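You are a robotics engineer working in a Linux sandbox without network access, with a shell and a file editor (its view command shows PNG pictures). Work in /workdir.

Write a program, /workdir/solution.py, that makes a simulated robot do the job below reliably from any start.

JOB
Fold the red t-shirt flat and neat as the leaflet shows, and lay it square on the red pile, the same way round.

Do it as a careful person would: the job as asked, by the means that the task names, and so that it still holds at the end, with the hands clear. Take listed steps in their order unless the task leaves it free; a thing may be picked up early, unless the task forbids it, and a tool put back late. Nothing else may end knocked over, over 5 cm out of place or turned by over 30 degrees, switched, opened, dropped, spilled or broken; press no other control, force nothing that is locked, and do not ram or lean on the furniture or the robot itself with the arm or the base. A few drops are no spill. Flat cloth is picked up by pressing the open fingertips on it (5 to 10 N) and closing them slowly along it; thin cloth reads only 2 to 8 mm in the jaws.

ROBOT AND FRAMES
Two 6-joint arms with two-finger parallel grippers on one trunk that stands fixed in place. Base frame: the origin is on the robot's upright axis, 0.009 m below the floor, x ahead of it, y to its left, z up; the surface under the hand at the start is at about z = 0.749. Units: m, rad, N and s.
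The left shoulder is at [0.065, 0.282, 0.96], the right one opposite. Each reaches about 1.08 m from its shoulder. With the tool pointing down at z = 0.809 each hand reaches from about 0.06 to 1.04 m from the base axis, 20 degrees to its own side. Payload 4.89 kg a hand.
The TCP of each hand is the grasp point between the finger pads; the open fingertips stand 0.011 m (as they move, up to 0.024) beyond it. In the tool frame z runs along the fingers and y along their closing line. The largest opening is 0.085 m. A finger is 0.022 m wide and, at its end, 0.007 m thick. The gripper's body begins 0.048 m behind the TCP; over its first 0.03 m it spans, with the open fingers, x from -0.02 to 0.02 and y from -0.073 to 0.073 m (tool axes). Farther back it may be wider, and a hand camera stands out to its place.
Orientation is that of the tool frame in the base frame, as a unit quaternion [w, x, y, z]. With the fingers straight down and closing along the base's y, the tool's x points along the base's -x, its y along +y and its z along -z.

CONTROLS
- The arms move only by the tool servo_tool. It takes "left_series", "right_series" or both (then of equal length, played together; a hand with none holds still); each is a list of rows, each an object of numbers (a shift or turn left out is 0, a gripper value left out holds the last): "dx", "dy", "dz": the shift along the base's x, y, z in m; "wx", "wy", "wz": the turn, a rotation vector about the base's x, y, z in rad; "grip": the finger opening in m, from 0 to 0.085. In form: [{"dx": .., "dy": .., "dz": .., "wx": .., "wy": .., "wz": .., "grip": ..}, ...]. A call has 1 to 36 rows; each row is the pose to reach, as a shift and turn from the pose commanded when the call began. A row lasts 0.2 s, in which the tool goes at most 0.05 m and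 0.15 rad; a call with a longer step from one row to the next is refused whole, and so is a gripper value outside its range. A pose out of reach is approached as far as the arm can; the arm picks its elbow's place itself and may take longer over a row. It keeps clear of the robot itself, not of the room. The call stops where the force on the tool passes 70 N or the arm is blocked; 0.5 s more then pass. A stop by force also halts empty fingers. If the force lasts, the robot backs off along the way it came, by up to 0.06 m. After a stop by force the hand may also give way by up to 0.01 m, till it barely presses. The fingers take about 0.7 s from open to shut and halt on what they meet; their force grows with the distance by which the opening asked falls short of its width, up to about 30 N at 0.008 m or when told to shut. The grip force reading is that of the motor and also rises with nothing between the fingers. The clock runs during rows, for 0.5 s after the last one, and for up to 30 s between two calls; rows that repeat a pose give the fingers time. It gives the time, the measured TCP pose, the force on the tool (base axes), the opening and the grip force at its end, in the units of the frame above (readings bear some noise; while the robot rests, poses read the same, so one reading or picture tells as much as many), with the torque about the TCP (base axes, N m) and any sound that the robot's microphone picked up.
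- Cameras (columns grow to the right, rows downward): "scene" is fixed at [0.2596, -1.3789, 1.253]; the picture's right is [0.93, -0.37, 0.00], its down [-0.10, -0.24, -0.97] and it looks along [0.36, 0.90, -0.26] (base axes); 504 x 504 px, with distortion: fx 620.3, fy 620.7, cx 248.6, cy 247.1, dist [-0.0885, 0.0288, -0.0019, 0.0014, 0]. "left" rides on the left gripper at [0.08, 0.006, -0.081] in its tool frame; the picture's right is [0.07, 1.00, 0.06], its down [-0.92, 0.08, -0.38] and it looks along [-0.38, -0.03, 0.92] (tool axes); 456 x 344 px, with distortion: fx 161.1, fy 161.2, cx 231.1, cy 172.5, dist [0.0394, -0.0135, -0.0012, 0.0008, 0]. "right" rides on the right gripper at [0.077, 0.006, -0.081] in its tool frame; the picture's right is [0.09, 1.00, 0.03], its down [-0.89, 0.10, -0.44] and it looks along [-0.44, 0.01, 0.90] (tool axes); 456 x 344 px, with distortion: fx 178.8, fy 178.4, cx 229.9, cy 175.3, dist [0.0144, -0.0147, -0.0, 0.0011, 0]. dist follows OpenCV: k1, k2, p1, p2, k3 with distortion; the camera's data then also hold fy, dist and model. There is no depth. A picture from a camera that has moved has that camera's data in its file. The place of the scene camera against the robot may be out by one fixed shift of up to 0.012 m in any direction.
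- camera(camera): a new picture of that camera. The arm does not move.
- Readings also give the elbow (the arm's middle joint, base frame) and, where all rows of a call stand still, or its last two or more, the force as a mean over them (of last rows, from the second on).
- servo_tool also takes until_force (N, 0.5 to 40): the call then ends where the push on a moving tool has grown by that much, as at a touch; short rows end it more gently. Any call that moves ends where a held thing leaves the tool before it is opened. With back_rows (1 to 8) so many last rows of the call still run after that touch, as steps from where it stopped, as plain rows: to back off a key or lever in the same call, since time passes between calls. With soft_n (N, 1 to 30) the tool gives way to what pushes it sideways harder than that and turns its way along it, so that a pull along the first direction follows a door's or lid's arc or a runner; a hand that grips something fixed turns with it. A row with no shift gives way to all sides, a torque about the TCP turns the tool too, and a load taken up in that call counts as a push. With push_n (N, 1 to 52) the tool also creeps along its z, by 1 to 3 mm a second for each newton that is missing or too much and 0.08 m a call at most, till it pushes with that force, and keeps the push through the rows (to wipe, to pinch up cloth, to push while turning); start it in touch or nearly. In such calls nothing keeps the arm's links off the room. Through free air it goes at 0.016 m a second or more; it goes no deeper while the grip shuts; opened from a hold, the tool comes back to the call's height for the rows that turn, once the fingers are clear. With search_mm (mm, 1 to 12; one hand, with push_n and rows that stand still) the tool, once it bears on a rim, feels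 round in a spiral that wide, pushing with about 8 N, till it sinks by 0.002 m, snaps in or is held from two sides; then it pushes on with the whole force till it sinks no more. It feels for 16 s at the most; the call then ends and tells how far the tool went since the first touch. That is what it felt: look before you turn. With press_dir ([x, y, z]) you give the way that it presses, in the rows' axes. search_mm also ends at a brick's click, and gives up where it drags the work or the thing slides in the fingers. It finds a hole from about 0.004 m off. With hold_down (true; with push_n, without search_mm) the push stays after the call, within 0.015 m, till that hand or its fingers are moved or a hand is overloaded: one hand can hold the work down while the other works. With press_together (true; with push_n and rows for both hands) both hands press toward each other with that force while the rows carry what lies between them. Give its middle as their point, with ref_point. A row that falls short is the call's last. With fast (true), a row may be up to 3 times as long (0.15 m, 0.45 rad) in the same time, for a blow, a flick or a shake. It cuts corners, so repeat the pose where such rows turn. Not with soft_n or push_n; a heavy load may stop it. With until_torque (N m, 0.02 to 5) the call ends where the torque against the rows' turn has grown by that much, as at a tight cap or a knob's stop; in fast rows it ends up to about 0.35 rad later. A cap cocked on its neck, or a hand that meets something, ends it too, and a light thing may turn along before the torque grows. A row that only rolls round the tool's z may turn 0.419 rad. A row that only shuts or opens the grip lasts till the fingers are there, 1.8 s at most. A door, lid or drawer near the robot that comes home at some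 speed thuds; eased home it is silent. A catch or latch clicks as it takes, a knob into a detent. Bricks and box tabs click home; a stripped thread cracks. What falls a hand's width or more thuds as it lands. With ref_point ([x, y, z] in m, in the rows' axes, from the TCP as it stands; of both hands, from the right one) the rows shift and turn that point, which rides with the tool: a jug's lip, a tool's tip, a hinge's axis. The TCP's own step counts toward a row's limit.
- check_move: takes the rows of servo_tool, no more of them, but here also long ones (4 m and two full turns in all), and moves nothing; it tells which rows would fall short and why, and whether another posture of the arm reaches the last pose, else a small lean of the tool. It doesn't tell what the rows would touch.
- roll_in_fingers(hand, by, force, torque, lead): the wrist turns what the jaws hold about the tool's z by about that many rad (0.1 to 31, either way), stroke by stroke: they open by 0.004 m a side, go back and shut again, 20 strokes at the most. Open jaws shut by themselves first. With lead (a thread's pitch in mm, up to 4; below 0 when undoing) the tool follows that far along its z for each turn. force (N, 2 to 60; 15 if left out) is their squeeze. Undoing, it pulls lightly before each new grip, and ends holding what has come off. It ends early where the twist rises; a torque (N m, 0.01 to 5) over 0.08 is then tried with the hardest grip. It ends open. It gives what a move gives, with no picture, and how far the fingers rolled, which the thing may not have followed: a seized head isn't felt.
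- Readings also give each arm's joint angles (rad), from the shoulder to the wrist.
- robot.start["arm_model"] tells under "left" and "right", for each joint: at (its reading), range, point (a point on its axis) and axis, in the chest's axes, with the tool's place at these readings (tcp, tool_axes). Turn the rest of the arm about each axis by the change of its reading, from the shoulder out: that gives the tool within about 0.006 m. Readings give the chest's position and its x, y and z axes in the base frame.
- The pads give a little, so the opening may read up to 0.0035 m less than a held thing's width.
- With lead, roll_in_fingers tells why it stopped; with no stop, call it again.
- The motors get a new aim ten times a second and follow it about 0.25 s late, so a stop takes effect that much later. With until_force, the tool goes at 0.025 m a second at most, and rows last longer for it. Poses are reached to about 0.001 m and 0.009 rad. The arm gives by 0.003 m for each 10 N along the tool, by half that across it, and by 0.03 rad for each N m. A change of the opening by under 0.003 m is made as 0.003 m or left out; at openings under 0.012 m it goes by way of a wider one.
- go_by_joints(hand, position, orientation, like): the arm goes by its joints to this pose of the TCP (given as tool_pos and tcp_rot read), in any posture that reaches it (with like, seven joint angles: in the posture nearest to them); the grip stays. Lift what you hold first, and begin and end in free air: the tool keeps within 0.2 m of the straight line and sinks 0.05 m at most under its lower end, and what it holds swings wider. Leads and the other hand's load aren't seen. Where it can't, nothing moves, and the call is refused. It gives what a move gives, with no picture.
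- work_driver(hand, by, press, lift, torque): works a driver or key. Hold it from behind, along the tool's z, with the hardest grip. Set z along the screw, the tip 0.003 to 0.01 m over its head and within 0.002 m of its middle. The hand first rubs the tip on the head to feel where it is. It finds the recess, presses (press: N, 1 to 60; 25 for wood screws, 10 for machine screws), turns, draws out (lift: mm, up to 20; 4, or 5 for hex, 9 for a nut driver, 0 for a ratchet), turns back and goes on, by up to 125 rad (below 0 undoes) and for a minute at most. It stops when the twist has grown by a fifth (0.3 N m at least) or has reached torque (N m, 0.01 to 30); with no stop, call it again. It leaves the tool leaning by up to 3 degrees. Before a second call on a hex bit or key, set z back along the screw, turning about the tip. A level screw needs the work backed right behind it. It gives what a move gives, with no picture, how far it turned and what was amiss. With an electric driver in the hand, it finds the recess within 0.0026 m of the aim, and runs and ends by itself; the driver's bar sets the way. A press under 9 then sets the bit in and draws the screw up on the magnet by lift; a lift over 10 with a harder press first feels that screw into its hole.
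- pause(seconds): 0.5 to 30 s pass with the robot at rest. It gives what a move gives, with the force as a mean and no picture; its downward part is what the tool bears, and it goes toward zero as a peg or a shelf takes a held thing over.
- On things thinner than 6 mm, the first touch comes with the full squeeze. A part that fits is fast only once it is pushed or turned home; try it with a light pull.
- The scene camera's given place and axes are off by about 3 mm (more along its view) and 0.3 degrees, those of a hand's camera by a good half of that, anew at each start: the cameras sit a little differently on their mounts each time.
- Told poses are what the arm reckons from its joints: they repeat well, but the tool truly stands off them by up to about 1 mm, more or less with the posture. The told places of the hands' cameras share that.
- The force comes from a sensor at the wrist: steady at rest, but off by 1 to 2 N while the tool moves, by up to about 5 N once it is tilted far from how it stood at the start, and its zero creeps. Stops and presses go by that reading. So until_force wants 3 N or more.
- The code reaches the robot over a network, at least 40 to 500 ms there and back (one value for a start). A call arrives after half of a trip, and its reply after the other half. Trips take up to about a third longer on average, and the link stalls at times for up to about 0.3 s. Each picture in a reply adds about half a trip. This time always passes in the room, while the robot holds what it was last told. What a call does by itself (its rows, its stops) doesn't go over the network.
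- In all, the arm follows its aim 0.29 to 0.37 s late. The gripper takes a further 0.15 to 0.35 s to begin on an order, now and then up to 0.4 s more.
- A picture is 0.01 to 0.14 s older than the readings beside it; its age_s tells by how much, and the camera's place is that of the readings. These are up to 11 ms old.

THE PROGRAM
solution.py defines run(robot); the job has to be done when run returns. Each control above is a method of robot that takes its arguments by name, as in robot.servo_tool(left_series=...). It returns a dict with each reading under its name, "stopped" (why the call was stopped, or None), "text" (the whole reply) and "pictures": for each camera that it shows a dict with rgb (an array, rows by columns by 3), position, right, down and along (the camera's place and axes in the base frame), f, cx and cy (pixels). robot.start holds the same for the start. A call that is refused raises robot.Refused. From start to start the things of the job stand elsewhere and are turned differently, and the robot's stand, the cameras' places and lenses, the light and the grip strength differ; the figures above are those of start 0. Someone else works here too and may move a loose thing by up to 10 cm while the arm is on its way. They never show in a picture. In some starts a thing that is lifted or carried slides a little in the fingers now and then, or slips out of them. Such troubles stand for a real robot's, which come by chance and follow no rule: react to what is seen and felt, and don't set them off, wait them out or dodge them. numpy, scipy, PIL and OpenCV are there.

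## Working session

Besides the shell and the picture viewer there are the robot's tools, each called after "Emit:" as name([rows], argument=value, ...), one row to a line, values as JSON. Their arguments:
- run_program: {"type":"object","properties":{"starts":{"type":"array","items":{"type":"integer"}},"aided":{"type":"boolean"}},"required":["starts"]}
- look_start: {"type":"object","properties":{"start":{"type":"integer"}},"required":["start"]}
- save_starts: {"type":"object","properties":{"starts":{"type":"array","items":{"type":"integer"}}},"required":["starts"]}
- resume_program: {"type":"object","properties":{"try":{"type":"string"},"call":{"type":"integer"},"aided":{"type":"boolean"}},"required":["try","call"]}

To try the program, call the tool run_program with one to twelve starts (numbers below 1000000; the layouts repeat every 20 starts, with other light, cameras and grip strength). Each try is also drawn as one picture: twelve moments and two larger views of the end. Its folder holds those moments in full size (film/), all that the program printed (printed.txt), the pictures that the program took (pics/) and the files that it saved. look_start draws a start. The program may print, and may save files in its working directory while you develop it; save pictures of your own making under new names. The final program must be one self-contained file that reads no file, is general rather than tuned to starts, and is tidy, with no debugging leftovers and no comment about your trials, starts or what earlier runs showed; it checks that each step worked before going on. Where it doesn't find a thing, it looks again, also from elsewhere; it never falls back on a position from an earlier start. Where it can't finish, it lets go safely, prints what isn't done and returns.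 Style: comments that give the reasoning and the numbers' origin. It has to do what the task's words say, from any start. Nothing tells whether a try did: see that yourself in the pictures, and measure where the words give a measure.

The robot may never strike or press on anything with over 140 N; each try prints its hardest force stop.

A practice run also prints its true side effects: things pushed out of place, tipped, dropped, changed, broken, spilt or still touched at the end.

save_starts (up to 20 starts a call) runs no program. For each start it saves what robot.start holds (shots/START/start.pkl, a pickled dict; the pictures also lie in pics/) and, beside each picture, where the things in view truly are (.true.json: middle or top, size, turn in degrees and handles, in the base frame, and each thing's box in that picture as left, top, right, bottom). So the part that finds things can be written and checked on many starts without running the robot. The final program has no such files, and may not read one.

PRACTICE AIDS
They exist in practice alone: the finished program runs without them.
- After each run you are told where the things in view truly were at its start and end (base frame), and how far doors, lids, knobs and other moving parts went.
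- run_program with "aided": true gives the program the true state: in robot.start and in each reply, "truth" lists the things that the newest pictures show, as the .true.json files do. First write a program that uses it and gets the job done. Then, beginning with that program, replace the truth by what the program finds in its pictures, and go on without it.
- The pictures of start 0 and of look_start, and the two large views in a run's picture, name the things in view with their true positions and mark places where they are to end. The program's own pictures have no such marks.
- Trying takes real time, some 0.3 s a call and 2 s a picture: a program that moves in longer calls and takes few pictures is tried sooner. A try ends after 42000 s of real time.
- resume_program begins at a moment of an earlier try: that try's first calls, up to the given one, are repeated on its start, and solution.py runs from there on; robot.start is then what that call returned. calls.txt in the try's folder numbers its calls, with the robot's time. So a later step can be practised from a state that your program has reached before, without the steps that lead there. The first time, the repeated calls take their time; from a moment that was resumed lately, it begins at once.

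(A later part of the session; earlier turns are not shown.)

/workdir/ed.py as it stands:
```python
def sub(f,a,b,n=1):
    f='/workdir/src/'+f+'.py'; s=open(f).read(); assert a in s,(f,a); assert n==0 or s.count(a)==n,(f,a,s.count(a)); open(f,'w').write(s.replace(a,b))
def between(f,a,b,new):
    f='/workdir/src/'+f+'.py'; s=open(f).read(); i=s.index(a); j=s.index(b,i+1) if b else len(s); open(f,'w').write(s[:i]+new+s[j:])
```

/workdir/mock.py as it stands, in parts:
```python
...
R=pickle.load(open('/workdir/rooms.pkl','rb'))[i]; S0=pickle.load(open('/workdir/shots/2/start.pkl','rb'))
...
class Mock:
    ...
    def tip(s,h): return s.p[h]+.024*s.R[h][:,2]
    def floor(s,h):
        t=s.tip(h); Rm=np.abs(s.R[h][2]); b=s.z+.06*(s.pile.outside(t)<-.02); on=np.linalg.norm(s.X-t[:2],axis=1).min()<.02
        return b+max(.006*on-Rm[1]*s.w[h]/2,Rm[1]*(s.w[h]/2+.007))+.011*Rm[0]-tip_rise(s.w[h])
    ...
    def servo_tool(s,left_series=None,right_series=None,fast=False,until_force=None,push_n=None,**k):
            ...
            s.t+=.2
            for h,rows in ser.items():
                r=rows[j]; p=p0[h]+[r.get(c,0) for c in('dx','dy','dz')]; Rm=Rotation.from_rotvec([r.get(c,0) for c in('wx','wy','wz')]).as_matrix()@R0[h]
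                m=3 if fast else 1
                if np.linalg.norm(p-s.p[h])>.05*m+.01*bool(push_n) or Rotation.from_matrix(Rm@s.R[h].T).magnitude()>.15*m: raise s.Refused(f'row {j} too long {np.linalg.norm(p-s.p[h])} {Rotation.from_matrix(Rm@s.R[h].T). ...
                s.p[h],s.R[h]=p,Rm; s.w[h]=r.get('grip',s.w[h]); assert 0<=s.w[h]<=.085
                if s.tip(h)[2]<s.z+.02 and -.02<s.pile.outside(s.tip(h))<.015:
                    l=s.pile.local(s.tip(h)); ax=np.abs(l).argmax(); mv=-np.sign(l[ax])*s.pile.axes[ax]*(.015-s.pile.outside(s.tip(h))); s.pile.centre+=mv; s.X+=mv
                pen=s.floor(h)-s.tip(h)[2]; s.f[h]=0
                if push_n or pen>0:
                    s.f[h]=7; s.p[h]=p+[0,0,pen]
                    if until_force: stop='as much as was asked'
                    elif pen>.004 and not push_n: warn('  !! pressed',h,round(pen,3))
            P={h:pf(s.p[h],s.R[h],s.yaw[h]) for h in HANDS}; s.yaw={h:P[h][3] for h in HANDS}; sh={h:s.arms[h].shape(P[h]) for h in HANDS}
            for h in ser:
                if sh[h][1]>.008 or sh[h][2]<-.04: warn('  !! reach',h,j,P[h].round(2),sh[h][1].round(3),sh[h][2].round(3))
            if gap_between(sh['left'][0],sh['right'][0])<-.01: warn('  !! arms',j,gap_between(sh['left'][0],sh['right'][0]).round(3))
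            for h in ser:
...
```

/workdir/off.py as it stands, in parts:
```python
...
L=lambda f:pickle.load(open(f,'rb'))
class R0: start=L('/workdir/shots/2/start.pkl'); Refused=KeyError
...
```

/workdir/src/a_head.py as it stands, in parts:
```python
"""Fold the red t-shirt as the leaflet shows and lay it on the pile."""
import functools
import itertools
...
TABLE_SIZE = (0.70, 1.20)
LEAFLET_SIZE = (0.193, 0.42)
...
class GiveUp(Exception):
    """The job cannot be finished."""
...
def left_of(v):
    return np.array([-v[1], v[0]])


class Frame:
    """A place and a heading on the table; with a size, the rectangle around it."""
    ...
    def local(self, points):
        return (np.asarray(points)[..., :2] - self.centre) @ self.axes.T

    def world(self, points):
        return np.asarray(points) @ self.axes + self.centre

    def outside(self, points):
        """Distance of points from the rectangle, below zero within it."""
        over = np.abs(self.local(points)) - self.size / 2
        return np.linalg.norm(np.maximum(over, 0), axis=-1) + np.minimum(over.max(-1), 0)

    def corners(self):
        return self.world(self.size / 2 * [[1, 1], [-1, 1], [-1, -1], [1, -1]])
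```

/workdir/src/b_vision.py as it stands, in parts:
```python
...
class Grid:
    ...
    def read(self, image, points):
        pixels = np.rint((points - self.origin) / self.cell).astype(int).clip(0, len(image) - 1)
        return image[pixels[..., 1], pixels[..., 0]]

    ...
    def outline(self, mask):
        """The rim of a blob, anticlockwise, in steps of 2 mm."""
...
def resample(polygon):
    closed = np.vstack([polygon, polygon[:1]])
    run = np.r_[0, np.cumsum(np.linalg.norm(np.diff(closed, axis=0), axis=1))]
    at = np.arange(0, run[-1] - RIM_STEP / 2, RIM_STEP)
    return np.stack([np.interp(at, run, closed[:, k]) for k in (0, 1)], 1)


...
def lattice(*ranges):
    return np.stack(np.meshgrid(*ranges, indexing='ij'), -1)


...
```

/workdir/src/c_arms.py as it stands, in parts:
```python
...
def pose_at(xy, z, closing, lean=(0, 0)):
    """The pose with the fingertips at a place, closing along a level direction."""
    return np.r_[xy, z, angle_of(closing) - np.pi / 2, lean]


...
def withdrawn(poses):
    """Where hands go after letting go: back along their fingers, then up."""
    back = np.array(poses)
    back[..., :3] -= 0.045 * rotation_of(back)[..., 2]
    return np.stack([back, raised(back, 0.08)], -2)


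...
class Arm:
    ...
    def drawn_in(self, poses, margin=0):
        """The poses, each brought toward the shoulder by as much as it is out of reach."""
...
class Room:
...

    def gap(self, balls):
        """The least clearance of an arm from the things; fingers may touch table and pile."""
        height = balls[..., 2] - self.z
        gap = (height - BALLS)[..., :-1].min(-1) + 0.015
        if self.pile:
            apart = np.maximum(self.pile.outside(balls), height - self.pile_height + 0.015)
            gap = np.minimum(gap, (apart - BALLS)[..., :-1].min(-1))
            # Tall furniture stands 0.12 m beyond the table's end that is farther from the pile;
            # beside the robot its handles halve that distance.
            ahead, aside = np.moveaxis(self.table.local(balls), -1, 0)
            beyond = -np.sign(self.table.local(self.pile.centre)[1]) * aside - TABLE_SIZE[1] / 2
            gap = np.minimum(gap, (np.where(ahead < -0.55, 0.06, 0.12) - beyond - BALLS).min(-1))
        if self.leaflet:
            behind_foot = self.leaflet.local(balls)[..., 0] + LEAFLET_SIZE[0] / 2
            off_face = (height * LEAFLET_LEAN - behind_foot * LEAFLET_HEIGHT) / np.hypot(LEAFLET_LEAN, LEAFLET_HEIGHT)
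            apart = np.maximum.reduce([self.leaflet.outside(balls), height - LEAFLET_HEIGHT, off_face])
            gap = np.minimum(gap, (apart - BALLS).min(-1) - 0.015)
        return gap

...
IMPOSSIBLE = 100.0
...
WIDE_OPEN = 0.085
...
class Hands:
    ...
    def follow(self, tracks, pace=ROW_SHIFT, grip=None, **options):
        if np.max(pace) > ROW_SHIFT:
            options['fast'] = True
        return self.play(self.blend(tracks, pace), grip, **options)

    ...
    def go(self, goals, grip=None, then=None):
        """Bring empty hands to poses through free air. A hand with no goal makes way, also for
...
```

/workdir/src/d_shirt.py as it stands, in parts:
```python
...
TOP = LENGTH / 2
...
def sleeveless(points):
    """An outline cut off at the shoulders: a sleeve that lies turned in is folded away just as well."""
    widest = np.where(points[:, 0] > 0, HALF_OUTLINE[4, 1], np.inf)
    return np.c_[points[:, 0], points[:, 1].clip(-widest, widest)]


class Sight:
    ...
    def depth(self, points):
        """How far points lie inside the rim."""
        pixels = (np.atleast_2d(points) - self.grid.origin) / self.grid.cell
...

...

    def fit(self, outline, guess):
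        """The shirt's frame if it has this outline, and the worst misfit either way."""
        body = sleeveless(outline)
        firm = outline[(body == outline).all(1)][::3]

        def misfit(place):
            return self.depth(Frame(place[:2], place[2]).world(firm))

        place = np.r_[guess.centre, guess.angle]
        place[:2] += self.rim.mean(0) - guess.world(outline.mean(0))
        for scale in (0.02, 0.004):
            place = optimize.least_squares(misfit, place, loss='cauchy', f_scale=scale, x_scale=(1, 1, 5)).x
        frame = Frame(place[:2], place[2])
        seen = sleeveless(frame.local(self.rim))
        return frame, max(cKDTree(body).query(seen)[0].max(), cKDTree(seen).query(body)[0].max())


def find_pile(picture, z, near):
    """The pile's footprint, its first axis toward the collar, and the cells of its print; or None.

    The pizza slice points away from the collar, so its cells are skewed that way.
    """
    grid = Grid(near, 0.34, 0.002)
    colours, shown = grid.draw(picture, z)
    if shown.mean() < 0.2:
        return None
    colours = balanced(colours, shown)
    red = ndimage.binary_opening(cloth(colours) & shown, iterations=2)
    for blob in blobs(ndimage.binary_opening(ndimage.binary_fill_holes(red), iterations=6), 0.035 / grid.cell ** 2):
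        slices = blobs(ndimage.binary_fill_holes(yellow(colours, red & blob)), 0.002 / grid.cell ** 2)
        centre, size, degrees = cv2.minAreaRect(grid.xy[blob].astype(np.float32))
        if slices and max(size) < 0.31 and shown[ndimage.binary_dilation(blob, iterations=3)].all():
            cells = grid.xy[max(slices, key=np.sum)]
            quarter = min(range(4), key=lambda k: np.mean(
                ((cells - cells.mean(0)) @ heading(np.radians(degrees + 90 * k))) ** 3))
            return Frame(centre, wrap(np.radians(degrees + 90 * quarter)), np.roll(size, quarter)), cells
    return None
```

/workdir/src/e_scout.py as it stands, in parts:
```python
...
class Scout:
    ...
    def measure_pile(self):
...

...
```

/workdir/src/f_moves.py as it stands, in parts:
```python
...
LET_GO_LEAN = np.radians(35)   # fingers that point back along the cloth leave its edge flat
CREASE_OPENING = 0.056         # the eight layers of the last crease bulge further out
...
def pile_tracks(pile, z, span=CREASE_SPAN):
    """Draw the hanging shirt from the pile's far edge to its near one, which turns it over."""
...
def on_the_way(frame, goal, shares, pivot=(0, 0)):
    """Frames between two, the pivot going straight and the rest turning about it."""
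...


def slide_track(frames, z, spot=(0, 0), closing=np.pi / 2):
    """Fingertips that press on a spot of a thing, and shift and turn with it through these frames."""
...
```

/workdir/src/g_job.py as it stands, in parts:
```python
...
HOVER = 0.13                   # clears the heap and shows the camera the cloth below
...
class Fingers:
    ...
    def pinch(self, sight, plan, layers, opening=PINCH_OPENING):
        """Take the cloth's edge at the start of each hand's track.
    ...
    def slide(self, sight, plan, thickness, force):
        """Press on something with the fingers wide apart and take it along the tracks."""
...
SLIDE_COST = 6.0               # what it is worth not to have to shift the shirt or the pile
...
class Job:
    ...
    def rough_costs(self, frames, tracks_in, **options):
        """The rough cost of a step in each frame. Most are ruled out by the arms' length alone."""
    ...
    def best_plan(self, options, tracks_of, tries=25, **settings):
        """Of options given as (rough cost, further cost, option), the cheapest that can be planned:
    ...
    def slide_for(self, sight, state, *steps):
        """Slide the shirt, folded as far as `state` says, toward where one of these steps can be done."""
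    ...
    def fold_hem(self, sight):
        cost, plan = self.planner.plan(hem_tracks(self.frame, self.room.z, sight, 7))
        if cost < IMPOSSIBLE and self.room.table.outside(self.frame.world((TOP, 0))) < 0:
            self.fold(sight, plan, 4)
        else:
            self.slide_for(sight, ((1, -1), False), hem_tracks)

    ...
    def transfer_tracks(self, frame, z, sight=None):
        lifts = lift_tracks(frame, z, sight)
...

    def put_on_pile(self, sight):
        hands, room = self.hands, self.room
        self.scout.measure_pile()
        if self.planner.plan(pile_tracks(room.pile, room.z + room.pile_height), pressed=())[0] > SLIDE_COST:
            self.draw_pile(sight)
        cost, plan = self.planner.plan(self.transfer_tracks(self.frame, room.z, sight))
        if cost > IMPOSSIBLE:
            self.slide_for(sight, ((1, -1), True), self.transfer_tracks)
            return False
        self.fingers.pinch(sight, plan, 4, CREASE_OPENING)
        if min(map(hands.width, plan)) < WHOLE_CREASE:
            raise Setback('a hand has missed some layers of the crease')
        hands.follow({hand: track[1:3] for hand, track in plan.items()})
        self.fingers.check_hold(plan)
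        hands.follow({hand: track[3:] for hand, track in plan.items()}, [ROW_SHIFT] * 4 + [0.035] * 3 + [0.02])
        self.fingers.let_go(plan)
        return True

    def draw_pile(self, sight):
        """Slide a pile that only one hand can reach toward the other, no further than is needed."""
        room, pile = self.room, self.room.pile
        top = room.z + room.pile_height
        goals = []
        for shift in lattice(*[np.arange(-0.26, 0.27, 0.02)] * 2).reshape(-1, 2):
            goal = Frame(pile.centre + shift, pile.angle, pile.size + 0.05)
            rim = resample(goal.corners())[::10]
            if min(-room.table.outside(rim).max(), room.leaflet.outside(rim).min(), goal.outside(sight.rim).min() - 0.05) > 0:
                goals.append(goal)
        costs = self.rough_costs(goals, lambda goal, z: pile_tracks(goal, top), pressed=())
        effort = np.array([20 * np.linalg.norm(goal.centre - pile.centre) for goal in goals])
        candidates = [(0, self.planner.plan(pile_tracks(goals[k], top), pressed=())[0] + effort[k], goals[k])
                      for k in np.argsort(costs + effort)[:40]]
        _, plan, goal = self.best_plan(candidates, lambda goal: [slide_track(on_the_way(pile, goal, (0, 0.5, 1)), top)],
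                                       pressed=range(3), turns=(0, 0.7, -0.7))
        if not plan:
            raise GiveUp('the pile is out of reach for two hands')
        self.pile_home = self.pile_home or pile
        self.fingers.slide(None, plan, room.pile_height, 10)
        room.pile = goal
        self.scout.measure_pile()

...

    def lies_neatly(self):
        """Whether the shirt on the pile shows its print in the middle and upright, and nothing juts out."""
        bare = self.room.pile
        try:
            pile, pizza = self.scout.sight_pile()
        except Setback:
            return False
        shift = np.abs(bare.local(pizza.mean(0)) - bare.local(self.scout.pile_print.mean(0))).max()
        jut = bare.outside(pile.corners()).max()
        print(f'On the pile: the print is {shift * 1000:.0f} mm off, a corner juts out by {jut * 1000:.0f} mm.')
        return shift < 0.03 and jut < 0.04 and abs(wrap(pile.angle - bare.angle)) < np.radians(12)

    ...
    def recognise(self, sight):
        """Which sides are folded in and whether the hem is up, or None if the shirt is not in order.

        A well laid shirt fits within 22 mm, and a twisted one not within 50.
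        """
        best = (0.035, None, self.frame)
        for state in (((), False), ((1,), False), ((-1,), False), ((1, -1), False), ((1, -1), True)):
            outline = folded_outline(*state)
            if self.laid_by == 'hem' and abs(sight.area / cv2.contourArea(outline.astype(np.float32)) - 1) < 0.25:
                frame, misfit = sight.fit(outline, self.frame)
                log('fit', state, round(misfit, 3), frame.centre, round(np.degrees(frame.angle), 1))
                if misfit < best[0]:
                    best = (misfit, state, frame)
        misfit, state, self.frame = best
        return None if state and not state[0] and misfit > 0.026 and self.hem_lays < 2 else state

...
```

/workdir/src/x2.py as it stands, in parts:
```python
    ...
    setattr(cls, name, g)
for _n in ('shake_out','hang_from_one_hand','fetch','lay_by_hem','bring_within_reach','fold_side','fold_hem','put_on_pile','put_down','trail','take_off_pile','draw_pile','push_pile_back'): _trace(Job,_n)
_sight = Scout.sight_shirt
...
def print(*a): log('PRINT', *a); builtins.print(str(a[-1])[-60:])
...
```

```bash
cd /workdir && python3 - <<'E'
from ed import *
between('d_shirt','    def fit(self','def find_pile','''    def fit(self, outline, guess, table):
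        """The shirt's frame if it has this outline, and the worst misfit either way.

        What hangs over the table's rim is left out.
        """
        def on_table(points):
            return points[table.outside(frame.world(points)) < -0.012]

        body, frame = sleeveless(outline), guess
        shift = self.rim[table.outside(self.rim) < -0.012].mean(0) - guess.world(on_table(outline).mean(0))
        frame = Frame(guess.centre + shift, guess.angle)
        for scale in (0.02, 0.004):
            firm = on_table(outline[(body == outline).all(1)][::3])
            place = optimize.least_squares(lambda place: self.depth(Frame(place[:2], place[2]).world(firm)),
                                           np.r_[frame.centre, frame.angle], loss='cauchy', f_scale=scale, x_scale=(1, 1, 5)).x
            frame = Frame(place[:2], place[2])
        seen = sleeveless(frame.local(self.rim))
        return frame, max(cKDTree(one).query(on_table(other))[0].max() for one, other in ((body, seen), (seen, body)))


''')
sub('g_job','sight.fit(outline, self.frame)','sight.fit(outline, self.frame, self.room.table)')
sub('g_job','self.frame.world((TOP, 0))) < 0:','self.frame.world((TOP, 0))) < 0.03:')
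between('g_job','    def put_on_pile(self','        self.fingers.pinch(sight, plan, 4, CREASE_OPENING)','''    def put_on_pile(self, sight):
        """True once the shirt is on the pile; False if it had to be slid first."""
        hands, room = self.hands, self.room
        self.scout.measure_pile()
        drawing, stand = self.pile_stand()
        with room.pile_at(stand):
            if (self.planner.plan(self.transfer_tracks(self.frame, room.z, sight))[0] > IMPOSSIBLE
                    or stand.outside(sight.rim).min() < 0.005):
                self.slide_for(sight, ((1, -1), True), self.transfer_tracks)
                return False
        if drawing:
            self.pile_home = self.pile_home or room.pile
            self.fingers.slide(None, drawing, room.pile_height, 10)
            room.pile = stand
            self.scout.measure_pile()
        plan = self.plan(self.transfer_tracks(self.frame, room.z, sight))
''')
between('g_job','    def draw_pile(self','    def lies_neatly','''    def pile_stand(self):
        """Where both hands reach over the pile, and the plan that draws it there or None if it can stay."""
        room, pile = self.room, self.room.pile
        top = room.z + room.pile_height
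        staying = self.planner.plan(pile_tracks(pile, top), pressed=())[0]
        if staying < SLIDE_COST:
            return None, pile
        goals = [Frame(pile.centre + shift, pile.angle, pile.size)
                 for shift in lattice(*[np.arange(-0.44, 0.45, 0.02)] * 2).reshape(-1, 2)]
        goals = [goal for goal in goals if room.table.outside(goal.corners()).max() < -0.02
                 and room.leaflet.outside(resample(goal.corners())[::10]).min() > 0.03]
        costs = self.rough_costs(goals, lambda goal, z: pile_tracks(goal, top), pressed=())
        effort = np.array([2 + 20 * np.linalg.norm(goal.centre - pile.centre) for goal in goals])
        options = [(0, self.planner.plan(pile_tracks(goals[k], top), pressed=())[0] + effort[k], goals[k])
                   for k in np.argsort(costs + effort)[:60]]
        cost, plan, goal = self.best_plan(options, lambda goal: [slide_track(on_the_way(pile, goal, (0, 0.5, 1)), top)],
                                          pressed=range(3), turns=(0, 0.7, -0.7))
        if min(cost, staying) >= IMPOSSIBLE:
            raise GiveUp('the pile is out of reach for two hands')
        return (plan, goal) if cost < staying else (None, pile)

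    def push_pile_back(self):
        """Push the pile home by its lowest shirt, square to one side at a time."""
        hands, room = self.hands, self.room
        for _ in range(8):
            pile = room.pile
            missing = pile.local(self.pile_home.centre)
            pushes = (self.push_plan(axis, missing[axis].clip(-0.15, 0.15))
                      for axis in np.argsort(-np.abs(missing)) if abs(missing[axis]) > 0.016)
            plan, goal = next(filter(None, pushes), (None, None))
            if not plan:
                break
            hands.go({hand: track[0] for hand, track in plan.items()}, WIDE_OPEN, plan)
            hands.follow({hand: track[1:] for hand, track in plan.items()}, [0.03, 0.012])
            hands.follow({hand: hands.arms[hand].drawn_in(withdrawn(hands.pose[hand])) for hand in plan})
            room.pile = goal
            self.scout.measure_pile()
        if np.linalg.norm(room.pile.centre - self.pile_home.centre) > 0.04:
            raise GiveUp('the pile could not be pushed back to its place')

    def push_plan(self, axis, by):
        """The plan that pushes the pile along one of its axes, and where it then stands; or None."""
        room, pile = self.room, self.room.pile
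        way = np.sign(by) * pile.axes[axis]
        goal = Frame(pile.centre + abs(by) * way, pile.angle, pile.size)
        # The slanting fingers keep the gripper off the shirt on top.
        side = pile.centre - self.pile_home.size[axis] / 2 * way
        track = [pose_at(side + along * way, room.z + height, left_of(way), LET_GO_LEAN * way)
                 for along, height in ((-0.05, HOVER), (-0.05, 0.003), (abs(by), 0.003))]
        with room.pile_at(goal):
            cost, plan = self.planner.plan([track], pressed=(1, 2))
        return (plan, goal) if cost < IMPOSSIBLE else None

''')
sub('c_arms','''    def gap(self, balls):
''','''    @contextlib.contextmanager
    def pile_at(self, frame):
        """Plan as if the pile stood elsewhere."""
        pile, self.pile = self.pile, frame
        try:
            yield
        finally:
            self.pile = pile

    def gap(self, balls):
''')
sub('a_head','import functools','import contextlib\nimport functools')
sub('x2',"'draw_pile',","")
E
python3 - <<'E'
s=open('/workdir/mock.py').read()
s=s.replace("pen=s.floor(h)-s.tip(h)[2]; s.f[h]=0","pen=s.floor(h)-s.tip(h)[2]; s.f[h]=0\n                if push_n and s.w[h]>.06 and np.linalg.norm((s.tip(h)-t0[h])[:2])>.005: pen=0")
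open('/workdir/mock.py','w').write(s)
E
cat > t_p2.py <<'E'
exec(open('/workdir/off.py').read())
def job_room(i):
    job=Job(R0); R=L('rooms.pkl')[i]; r=job.room; r.z=R['z']; r.table=Frame(*R['table'],TABLE_SIZE); r.leaflet=Frame(*R['leaflet'],LEAFLET_SIZE); r.pile=Frame(*R['pile'],(.226,.206)); r.pile_height=.06; return job
if __name__=='__main__':
  for i in map(int,sys.argv[1:]):
    job=job_room(i); r=job.room
    try: plan,goal=job.pile_stand()
    except GiveUp as e: print(i,e); continue
    if not plan: print(i,'stays'); continue
    job.pile_home=r.pile; r.pile=Frame(goal.centre,goal.angle,(.24,.23)); r.pile_height=.085; out=[]
    print(i,job.pile_home.centre,round(np.degrees(goal.angle)),'->',goal.centre,end=' ')
    for _ in range(8):
        m=r.pile.local(job.pile_home.centre); p=next(filter(None,(job.push_plan(a,m[a].clip(-.15,.15)) for a in np.argsort(-np.abs(m)) if abs(m[a])>.016)),None)
        if not p: break
        r.pile=p[1]; out.append((*p[0],np.degrees(np.linalg.norm(list(p[0].values())[0][-1,4:])).round()))
    print(out,'left over',m)
E
python3 t_p2.py 0 2 7 19 28 38 207 223 227 300 309 12 13 212 | sed 's/np.float64//g'
```

```text
0 [ 0.683 -0.454] -19 -> [ 0.643 -0.374] [('left', (35.0)), ('right', (43.0))] left over [0. 0.]
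2 stays
7 [ 0.529 -0.576] -23 -> [ 0.509 -0.476] [('right', (43.0))] left over [ 0.057 -0.   ]
19 [ 0.893 -0.518] 14 -> [ 0.853 -0.278] [('right', (43.0)), ('right', (43.0))] left over [-0.019  0.   ]
28 [ 0.833 -0.448] 18 -> [ 0.733 -0.368] [('left', (43.0)), ('right', (43.0))] left over [0. 0.]
38 [ 0.786 -0.54 ] -6 -> [ 0.766 -0.3  ] [('right', (43.0)), ('right', (43.0))] left over [0.045 0.   ]
207 [ 0.594 -0.5  ] -23 -> [ 0.554 -0.44 ] [('left', (43.0))] left over [ 0.06 -0.  ]
223 [ 0.767 -0.515] 12 -> [ 0.687 -0.395] [('right', (43.0)), ('right', (43.0))] left over [0. 0.]
227 stays
300 [ 0.684 -0.456] -19 -> [ 0.624 -0.396] [('right', (35.0)), ('right', (43.0))] left over [0. 0.]
309 [ 0.548 -0.519] -18 -> [ 0.548 -0.459] [('left', (43.0))] left over [ 0.019 -0.   ]
12 stays
13 stays
212 stays
```

```bash
cd /workdir && ls && wc -l src/*.py && cat build.sh && cat src/x2.py 2>/dev/null | head -120
```

```text
__pycache__
build.sh
cal.py
cfg.py
chain.py
dry.py
ed.py
ends.py
endview.py
env.py
lg.sh
mk
mkroom.py
mock.py
mockall.sh
mvs.py
off.py
pics
prof.py
rooms.pkl
rooms_old.pkl
roomview.py
runs
sheet.py
shot.py
shots
sights.py
solution.py
src
src_bak1
src_bak2
stands.py
start0
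t1.py
t2.py
t_col.py
t_far.py
t_feas.py
t_fit.py
t_p2.py
t_pile.py
t_rooms.py
t_see.py
t_steps.py
t_survey.py
t_tips.py
tools.py
truths.pkl
v
    75 src/a_head.py
   241 src/b_vision.py
    66 src/base0.py
   473 src/c_arms.py
   145 src/d_shirt.py
    46 src/dev.py
    11 src/e1.py
    11 src/e2.py
    81 src/e3.py
     8 src/e4.py
   126 src/e_scout.py
   138 src/f_moves.py
   578 src/g_job.py
    16 src/x1.py
    51 src/x2.py
    18 src/x3.py
    40 src/x4.py
    32 src/x5.py
    16 src/x6.py
    38 src/x7.py
  2210 total
#!/bin/bash
cd /workdir/src; cat a_head.py b_vision.py c_arms.py d_shirt.py e_scout.py f_moves.py g_job.py "$@" > ../solution.py; python3 -m py_compile ../solution.py

VARIANT = {}
def _trace(cls, name):
    f = getattr(cls, name)
    def g(self, *a, **k):
        log(f'>> {name} cpu={time.process_time():.0f}')
        return f(self, *a, **k)
    setattr(cls, name, g)
for _n in ('shake_out','hang_from_one_hand','fetch','lay_by_hem','bring_within_reach','fold_side','fold_hem','put_on_pile','put_down','trail','take_off_pile','push_pile_back'): _trace(Job,_n)
_sight = Scout.sight_shirt
def _s(self):
    r = self.hands.robot
    s = _sight(self)
    pickle.dump((self.room.z, s.rim, s.pizza, r.truth), open(f'pk/{r.n:03d}.sight', 'wb')); log('sight', r.n, s.centre, round(s.area, 4))
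    self.count = getattr(self, 'count', 0) + 1
    if time.time() - r.t0 > LIMIT or self.count > 22: raise GiveUp('time')
    return s
Scout.sight_shirt = _s
_let = Fingers.let_go
def _l(self, holders):
    for h in self.holding(): self.hands.robot.camera(camera=h)
    _let(self, holders)
Fingers.let_go = _l
def print(*a): log('PRINT', *a); builtins.print(str(a[-1])[-60:])
LIMIT = 3600
_pd = Job.put_down
def _p(self):
    self.fails = getattr(self, 'fails', 0) + 1
    for h in HANDS: self.hands.robot.camera(camera=h)
    if self.fails > 3: raise GiveUp('fails')
    _pd(self)
Job.put_down = _p
_mp = Scout.measure_pile
def _m(self):
    _mp(self); r = self.room; f = lambda F: (F.centre, F.angle)
    log('pile', self.hands.robot.n, r.pile.centre, round(np.degrees(r.pile.angle), 1), r.pile.size, round(r.pile_height, 4), [(t['centre'], t['yaw'] + 90) for t in self.hands.robot.all if t['name'].startswith('folded')])
    if not os.path.exists('room.pkl'): pickle.dump(dict(z=r.z, table=f(r.table), leaflet=f(r.leaflet), pile=f(r.pile), pile_height=r.pile_height, heap=(self.shirt_at, 0)), open('room.pkl', 'wb'))
Scout.measure_pile = _m
def run(robot):
    job = Job(Spy(robot))
    try:
        job.do()
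        job.hands.robot.camera(camera='scene')
        pickle.dump((job.room.pile.centre, job.room.pile.angle, job.room.pile.size, job.scout.pile_print), open('pile.pkl', 'wb'))
        mvs(job, job.room.pile.centre, job.room.z + job.room.pile_height - FOLDED_HEIGHT, 'end')
        if job.pile_home:
            job.push_pile_back()
            mvs(job, job.room.pile.centre, job.room.z + job.room.pile_height - FOLDED_HEIGHT, 'end2')
        job.hands.go({h: job.hands.home(h) for h in HANDS})
        job.hands.robot.camera(camera='scene')
    except (GiveUp, Setback) as why: print('Not done', why)
```

```bash
cd /workdir && cat src/a_head.py src/b_vision.py
```

```text
"""Fold the red t-shirt as the leaflet shows and lay it on the pile."""
import contextlib
import functools
import itertools

import cv2
import numpy as np
from scipy import ndimage, optimize
from scipy.spatial import cKDTree
from scipy.spatial.transform import Rotation

HANDS = ('left', 'right')
SIDE = {'left': 1, 'right': -1}

# Sizes of the things, in m, as the cameras measure them.
TABLE_SIZE = (0.70, 1.20)
LEAFLET_SIZE = (0.193, 0.42)
LEAFLET_HEIGHT = 0.265
LEAFLET_LEAN = 0.135           # how far its top edge stands behind its foot
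ROUGH_TABLE_Z = 0.745          # the task's figure; good to 15 mm, so it is then felt


class Setback(Exception):
    """A step did not work, but looking again and going on may mend it."""


class GiveUp(Exception):
    """The job cannot be finished."""


# ---------------------------------------------------------------- plane geometry

def unit(v):
    return np.asarray(v, float) / np.linalg.norm(v)


def heading(angle):
    return np.array([np.cos(angle), np.sin(angle)])


def angle_of(v):
    return np.arctan2(v[1], v[0])


def wrap(angle):
    return (angle + np.pi) % (2 * np.pi) - np.pi


def left_of(v):
    return np.array([-v[1], v[0]])


class Frame:
    """A place and a heading on the table; with a size, the rectangle around it."""

    def __init__(self, centre, angle, size=(0, 0)):
        self.centre = np.array(centre, float)
        self.angle = float(angle)
        self.size = np.array(size, float)
        self.axes = np.array([heading(angle), left_of(heading(angle))])

    def local(self, points):
        return (np.asarray(points)[..., :2] - self.centre) @ self.axes.T

    def world(self, points):
        return np.asarray(points) @ self.axes + self.centre

    def outside(self, points):
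        """Distance of points from the rectangle, below zero within it."""
        over = np.abs(self.local(points)) - self.size / 2
        return np.linalg.norm(np.maximum(over, 0), axis=-1) + np.minimum(over.max(-1), 0)

    def corners(self):
        return self.world(self.size / 2 * [[1, 1], [-1, 1], [-1, -1], [1, -1]])


# ---------------------------------------------------------------- pictures

def project(picture, points):
    """Pixel column and row of base-frame points, and whether the picture holds them."""
    axes = np.array([picture['right'], picture['down'], picture['along']], float)
    seen = (points - np.asarray(picture['position'])) @ axes.T
    depth = np.maximum(seen[..., 2], 1e-3)
    x, y = seen[..., 0] / depth, seen[..., 1] / depth
    k1, k2, p1, p2, k3 = picture.get('dist', (0,) * 5)
    r2 = x * x + y * y
    gain = 1 + r2 * (k1 + r2 * (k2 + r2 * k3))
    col = picture['cx'] + picture['f'] * (x * gain + 2 * p1 * x * y + p2 * (r2 + 2 * x * x))
    row = picture['cy'] + picture.get('fy', picture['f']) * (
        y * gain + p1 * (r2 + 2 * y * y) + 2 * p2 * x * y)
    rows, cols = picture['rgb'].shape[:2]
    # Far off the axis the lens polynomial turns back into the picture.
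    steady = 1 + r2 * (3 * k1 + 5 * k2 * r2) > 0.3
    return col, row, steady & (r2 < 5) & (col > 1) & (col < cols - 2) & (row > 1) & (row < rows - 2)


class Grid:
    """A square of cells on the table, on which pictures are redrawn as seen from above."""

    def __init__(self, centre, half, cell):
        self.origin = np.asarray(centre, float) - half
        self.cell = cell
        steps = np.arange(int(2 * half / cell))
        self.xy = self.place(np.stack(np.meshgrid(steps, steps), -1))

    def place(self, pixels):
        return self.origin + np.asarray(pixels) * self.cell

    def read(self, image, points):
        pixels = np.rint((points - self.origin) / self.cell).astype(int).clip(0, len(image) - 1)
        return image[pixels[..., 1], pixels[..., 0]]

    def draw(self, picture, z):
        """The picture's colours on the plane at height z, and which cells it truly shows."""
        points = np.dstack([self.xy, np.full(self.xy.shape[:2], z)])
        col, row, shown = project(picture, points)
        col, row = (np.where(shown, m, 0).astype(np.float32) for m in (col, row))
        if 'hidden' in picture:
            shown &= cv2.remap(picture['hidden'], col, row, cv2.INTER_NEAREST) == 0
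        return cv2.remap(picture['rgb'].astype(np.float32), col, row, cv2.INTER_LINEAR), shown

    def outline(self, mask):
        """The rim of a blob, anticlockwise, in steps of 2 mm."""
        rims, _ = cv2.findContours(mask.astype(np.uint8), cv2.RETR_EXTERNAL, cv2.CHAIN_APPROX_NONE)
        rim = max(rims, key=cv2.contourArea)
        if cv2.contourArea(rim, oriented=True) < 0:
            rim = rim[::-1]
        return resample(ndimage.gaussian_filter1d(self.place(rim[:, 0]), 1.2, axis=0, mode='wrap'))


RIM_STEP = 0.002


def resample(polygon):
    closed = np.vstack([polygon, polygon[:1]])
    run = np.r_[0, np.cumsum(np.linalg.norm(np.diff(closed, axis=0), axis=1))]
    at = np.arange(0, run[-1] - RIM_STEP / 2, RIM_STEP)
    return np.stack([np.interp(at, run, closed[:, k]) for k in (0, 1)], 1)


def balanced(colours, where):
    """Colours divided by the table's own grey, which takes out each camera's cast."""
    sample = colours[where] + 1
    ratio = sample[:, 0] / sample[:, 1]
    return (colours + 1) / np.median(sample[ratio <= 1.15 * np.percentile(ratio, 15)], axis=0)


def cloth(colours):
    """Where a shirt is. Its excess of red is 0.35 to 0.6 and that of grey things about 0, in
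    light or shade; a pixel that is half shirt and half table has 0.2."""
    red, weakest = colours[..., 0], colours[..., 1:].min(-1)
    return (red - weakest) / (red + weakest) > 0.21


def yellow(colours, on_cloth):
    """Where the pizza print is: its hue lies 15 to 35 degrees from the cloth's toward yellow."""
    red, green, blue = np.moveaxis(colours, -1, 0)
    hue = np.degrees(np.arctan2(np.sqrt(3) * (green - blue), 2 * red - green - blue))
    return ndimage.binary_opening(on_cloth & (hue > np.median(hue[on_cloth]) + 11))


def lettering(colours, on_cloth):
    """Where the white lettering is: nearly as bright as the table, and far brighter than the cloth."""
    green = colours[..., 1]
    inside = ndimage.binary_erosion(ndimage.binary_fill_holes(on_cloth), iterations=3)
    return ndimage.binary_opening(inside & (green > max(0.8, 1.7 * np.median(green[on_cloth]))))


def cloth_from_above(grid, pictures, z, within):
    """Cells that are cloth in every picture that shows them, how many do, and where any shows print.

    What stands above the plane is drawn in a different place by each picture, so the
    common part is the footprint.
    """
    common = within.copy()
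    count = np.zeros(within.shape, int)
    printed = np.zeros((2, *within.shape), bool)
    for picture in pictures:
        colours, shown = grid.draw(picture, z)
        if (shown & within).sum() > 500:
            colours = balanced(colours, shown & within)
            on_cloth = cloth(colours) & shown & within
            common &= ndimage.binary_fill_holes(on_cloth) | ~shown
            count += shown
            if on_cloth.any():
                printed |= [yellow(colours, on_cloth), lettering(colours, on_cloth)]
    return common & (count > 0), count, printed


def blobs(mask, least):
    labels, n = ndimage.label(mask)
    sizes = np.bincount(labels.ravel())
    return [labels == k for k in range(1, n + 1) if sizes[k] >= least]


def edge_tensor(grid, pictures, z):
    """Strength and direction of edges on the plane z, as a mean over the pictures.

    Edges that truly lie at this height coincide and add up. Each counts as 1 at most, so
    that a faint rim weighs as much as black print.
    """
    total, count = 0, 0
    for picture in pictures:
        colours, shown = grid.draw(picture, z)
        shown = ndimage.binary_erosion(shown, iterations=4)
        level = cv2.GaussianBlur(np.log(colours + 10), (0, 0), 1.0)
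        gy, gx = np.gradient(level, axis=(0, 1))
        tensor = np.stack([(gx * gx).sum(-1), (gx * gy).sum(-1), (gy * gy).sum(-1)], -1)
        tensor /= (tensor[..., 0] + tensor[..., 2] + 0.03 ** 2)[..., None]
        total = total + tensor * shown[..., None]
        count = count + shown
    return (total / np.maximum(count, 2)[..., None]).astype(np.float32)


def edges_across(tensor, angle):
    """How much more the edges run across this heading than along it."""
    return (tensor[..., 0] - tensor[..., 2]) * np.cos(2 * angle) + 2 * tensor[..., 1] * np.sin(2 * angle)


def lattice(*ranges):
    return np.stack(np.meshgrid(*ranges, indexing='ij'), -1)


def find_table(pictures, z, on_table):
    """The table's rectangle: of those around a point on it, the one with most edge under its rim.

    Its first axis is the short one and points away from the robot.
    """
    grid = Grid(on_table, 1.1, 0.005)
    tensor = edge_tensor(grid, pictures, z)
    steps = np.arange(-220, 221) * grid.cell
    deep, wide = np.rint(np.array(TABLE_SIZE) / 2 / grid.cell).astype(int)
    cells = lattice(steps, steps)
    around_point = (np.abs(cells) < np.array(TABLE_SIZE) / 2 - 0.05).all(-1)

    def best_at(angle):
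        frame = Frame(on_table, angle)
        across = edges_across(grid.read(tensor, frame.world(cells)), angle)
        long_rim = ndimage.uniform_filter1d(across, 2 * wide, axis=1) * wide
        short_rim = -ndimage.uniform_filter1d(across, 2 * deep, axis=0) * deep
        score = (np.roll(long_rim, deep, 0) + np.roll(long_rim, -deep, 0)
                 + np.roll(short_rim, wide, 1) + np.roll(short_rim, -wide, 1)) * around_point
        k = np.unravel_index(score.argmax(), score.shape)
        return score[k], angle, frame.world(cells[k])

    rough = max(best_at(a)[:2] for a in np.radians(np.arange(-90, 90, 1.5)))[1]
    _, angle, centre = max((best_at(rough + a) for a in np.radians(np.arange(-1, 1.1, 0.25))),
                           key=lambda found: found[0])
    return Frame(centre, angle if heading(angle) @ centre > 0 else wrap(angle + np.pi), TABLE_SIZE)


def bare_table(grid, pictures, z, table):
    """Cells that most pictures show as smooth and of the table's grey."""
    within = table.outside(grid.xy) < -0.01
    votes = np.zeros(within.shape)
    for picture in pictures:
        colours, shown = grid.draw(picture, z)
        if (shown & within).mean() > 0.3 * within.mean():
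            level = np.log(cv2.GaussianBlur(balanced(colours, shown & within), (0, 0), 0.8))
            spread = cv2.morphologyEx(level, cv2.MORPH_GRADIENT, np.ones((7, 7))).max(-1)
            plain = shown & (spread < 0.16) & (np.abs(level).max(-1) < 0.3)
            plain = ndimage.binary_dilation(ndimage.binary_opening(plain, iterations=4), np.ones((7, 7)))
            votes += shown * (plain - 0.45)
    return votes >= 0


def find_leaflet(pictures, z, table):
    """The leaflet's footprint, its first axis pointing from its face to its back, or None.

    It stands where neither bare table nor cloth is seen; the four edges of its leaning face
    then fix it.
    """
    grid = Grid(table.centre, 0.75, 0.005)
    within = table.outside(grid.xy) < 0
    shirts = ndimage.binary_opening(cloth_from_above(grid, pictures, z, within)[0], iterations=8)
    covered = within & ~bare_table(grid, pictures, z, table) & ~ndimage.binary_dilation(shirts, iterations=5)
    levels = np.linspace(0, 1, 7)
    tensors = [edge_tensor(grid, pictures, z + f * LEAFLET_HEIGHT) for f in levels]
    depth, width = LEAFLET_SIZE
    along = np.linspace(-0.48, 0.48, 15) * width
    area = lattice(np.linspace(-0.45, 0.3, 5) * depth, along[::2]).reshape(-1, 2)
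    centres = grid.xy[ndimage.uniform_filter(covered.astype(float), 25) > 0.7]
    best = (0, None)
    for angle in np.radians(np.arange(0, 360, 2.5)):
        turn = Frame((0, 0), angle)
        cover = grid.read(covered, centres[:, None] + turn.world(area)).mean(1)
        likely, score = centres[cover > 0.75], 30 * cover[cover > 0.75]
        if not len(likely):
            continue
        for f, tensor in zip(levels, tensors):
            back = f * LEAFLET_LEAN - depth / 2
            if f in (0, 1):
                offsets, strength = [(back, a) for a in along], edges_across(tensor, angle)
            else:
                offsets, strength = [(back, -width / 2), (back, width / 2)], tensor[..., 0] + tensor[..., 2]
            score += grid.read(strength, likely[:, None] + turn.world(offsets)).sum(1)
        if score.max() > best[0]:
            best = (score.max(), Frame(likely[score.argmax()], angle, LEAFLET_SIZE))
    return best[1]


def find_shirts(pictures, z, table=None):
    """Rough middles of the two largest masses of cloth, the pile last: it shows the whole print.

    Until the table is known, two pictures must agree, which rules out red things in the room.
    """
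    grid = Grid((0.75, 0), 0.9, 0.004)
    if table:
        within, agreeing = table.outside(grid.xy) < 0.02, 1
    else:
        within, agreeing = (grid.xy[..., 0] > 0.2) & (np.linalg.norm(grid.xy, axis=-1) < 1.35), 2
    common, count, printed = cloth_from_above(grid, pictures, z + 0.02, within)
    found = blobs(ndimage.binary_opening(common & (count >= agreeing), iterations=4), 0.014 / grid.cell ** 2)
    found = sorted(sorted(found, key=np.sum)[-2:], key=lambda blob: printed[:, blob].mean())
    return [grid.xy[blob].mean(0) for blob in found]
```

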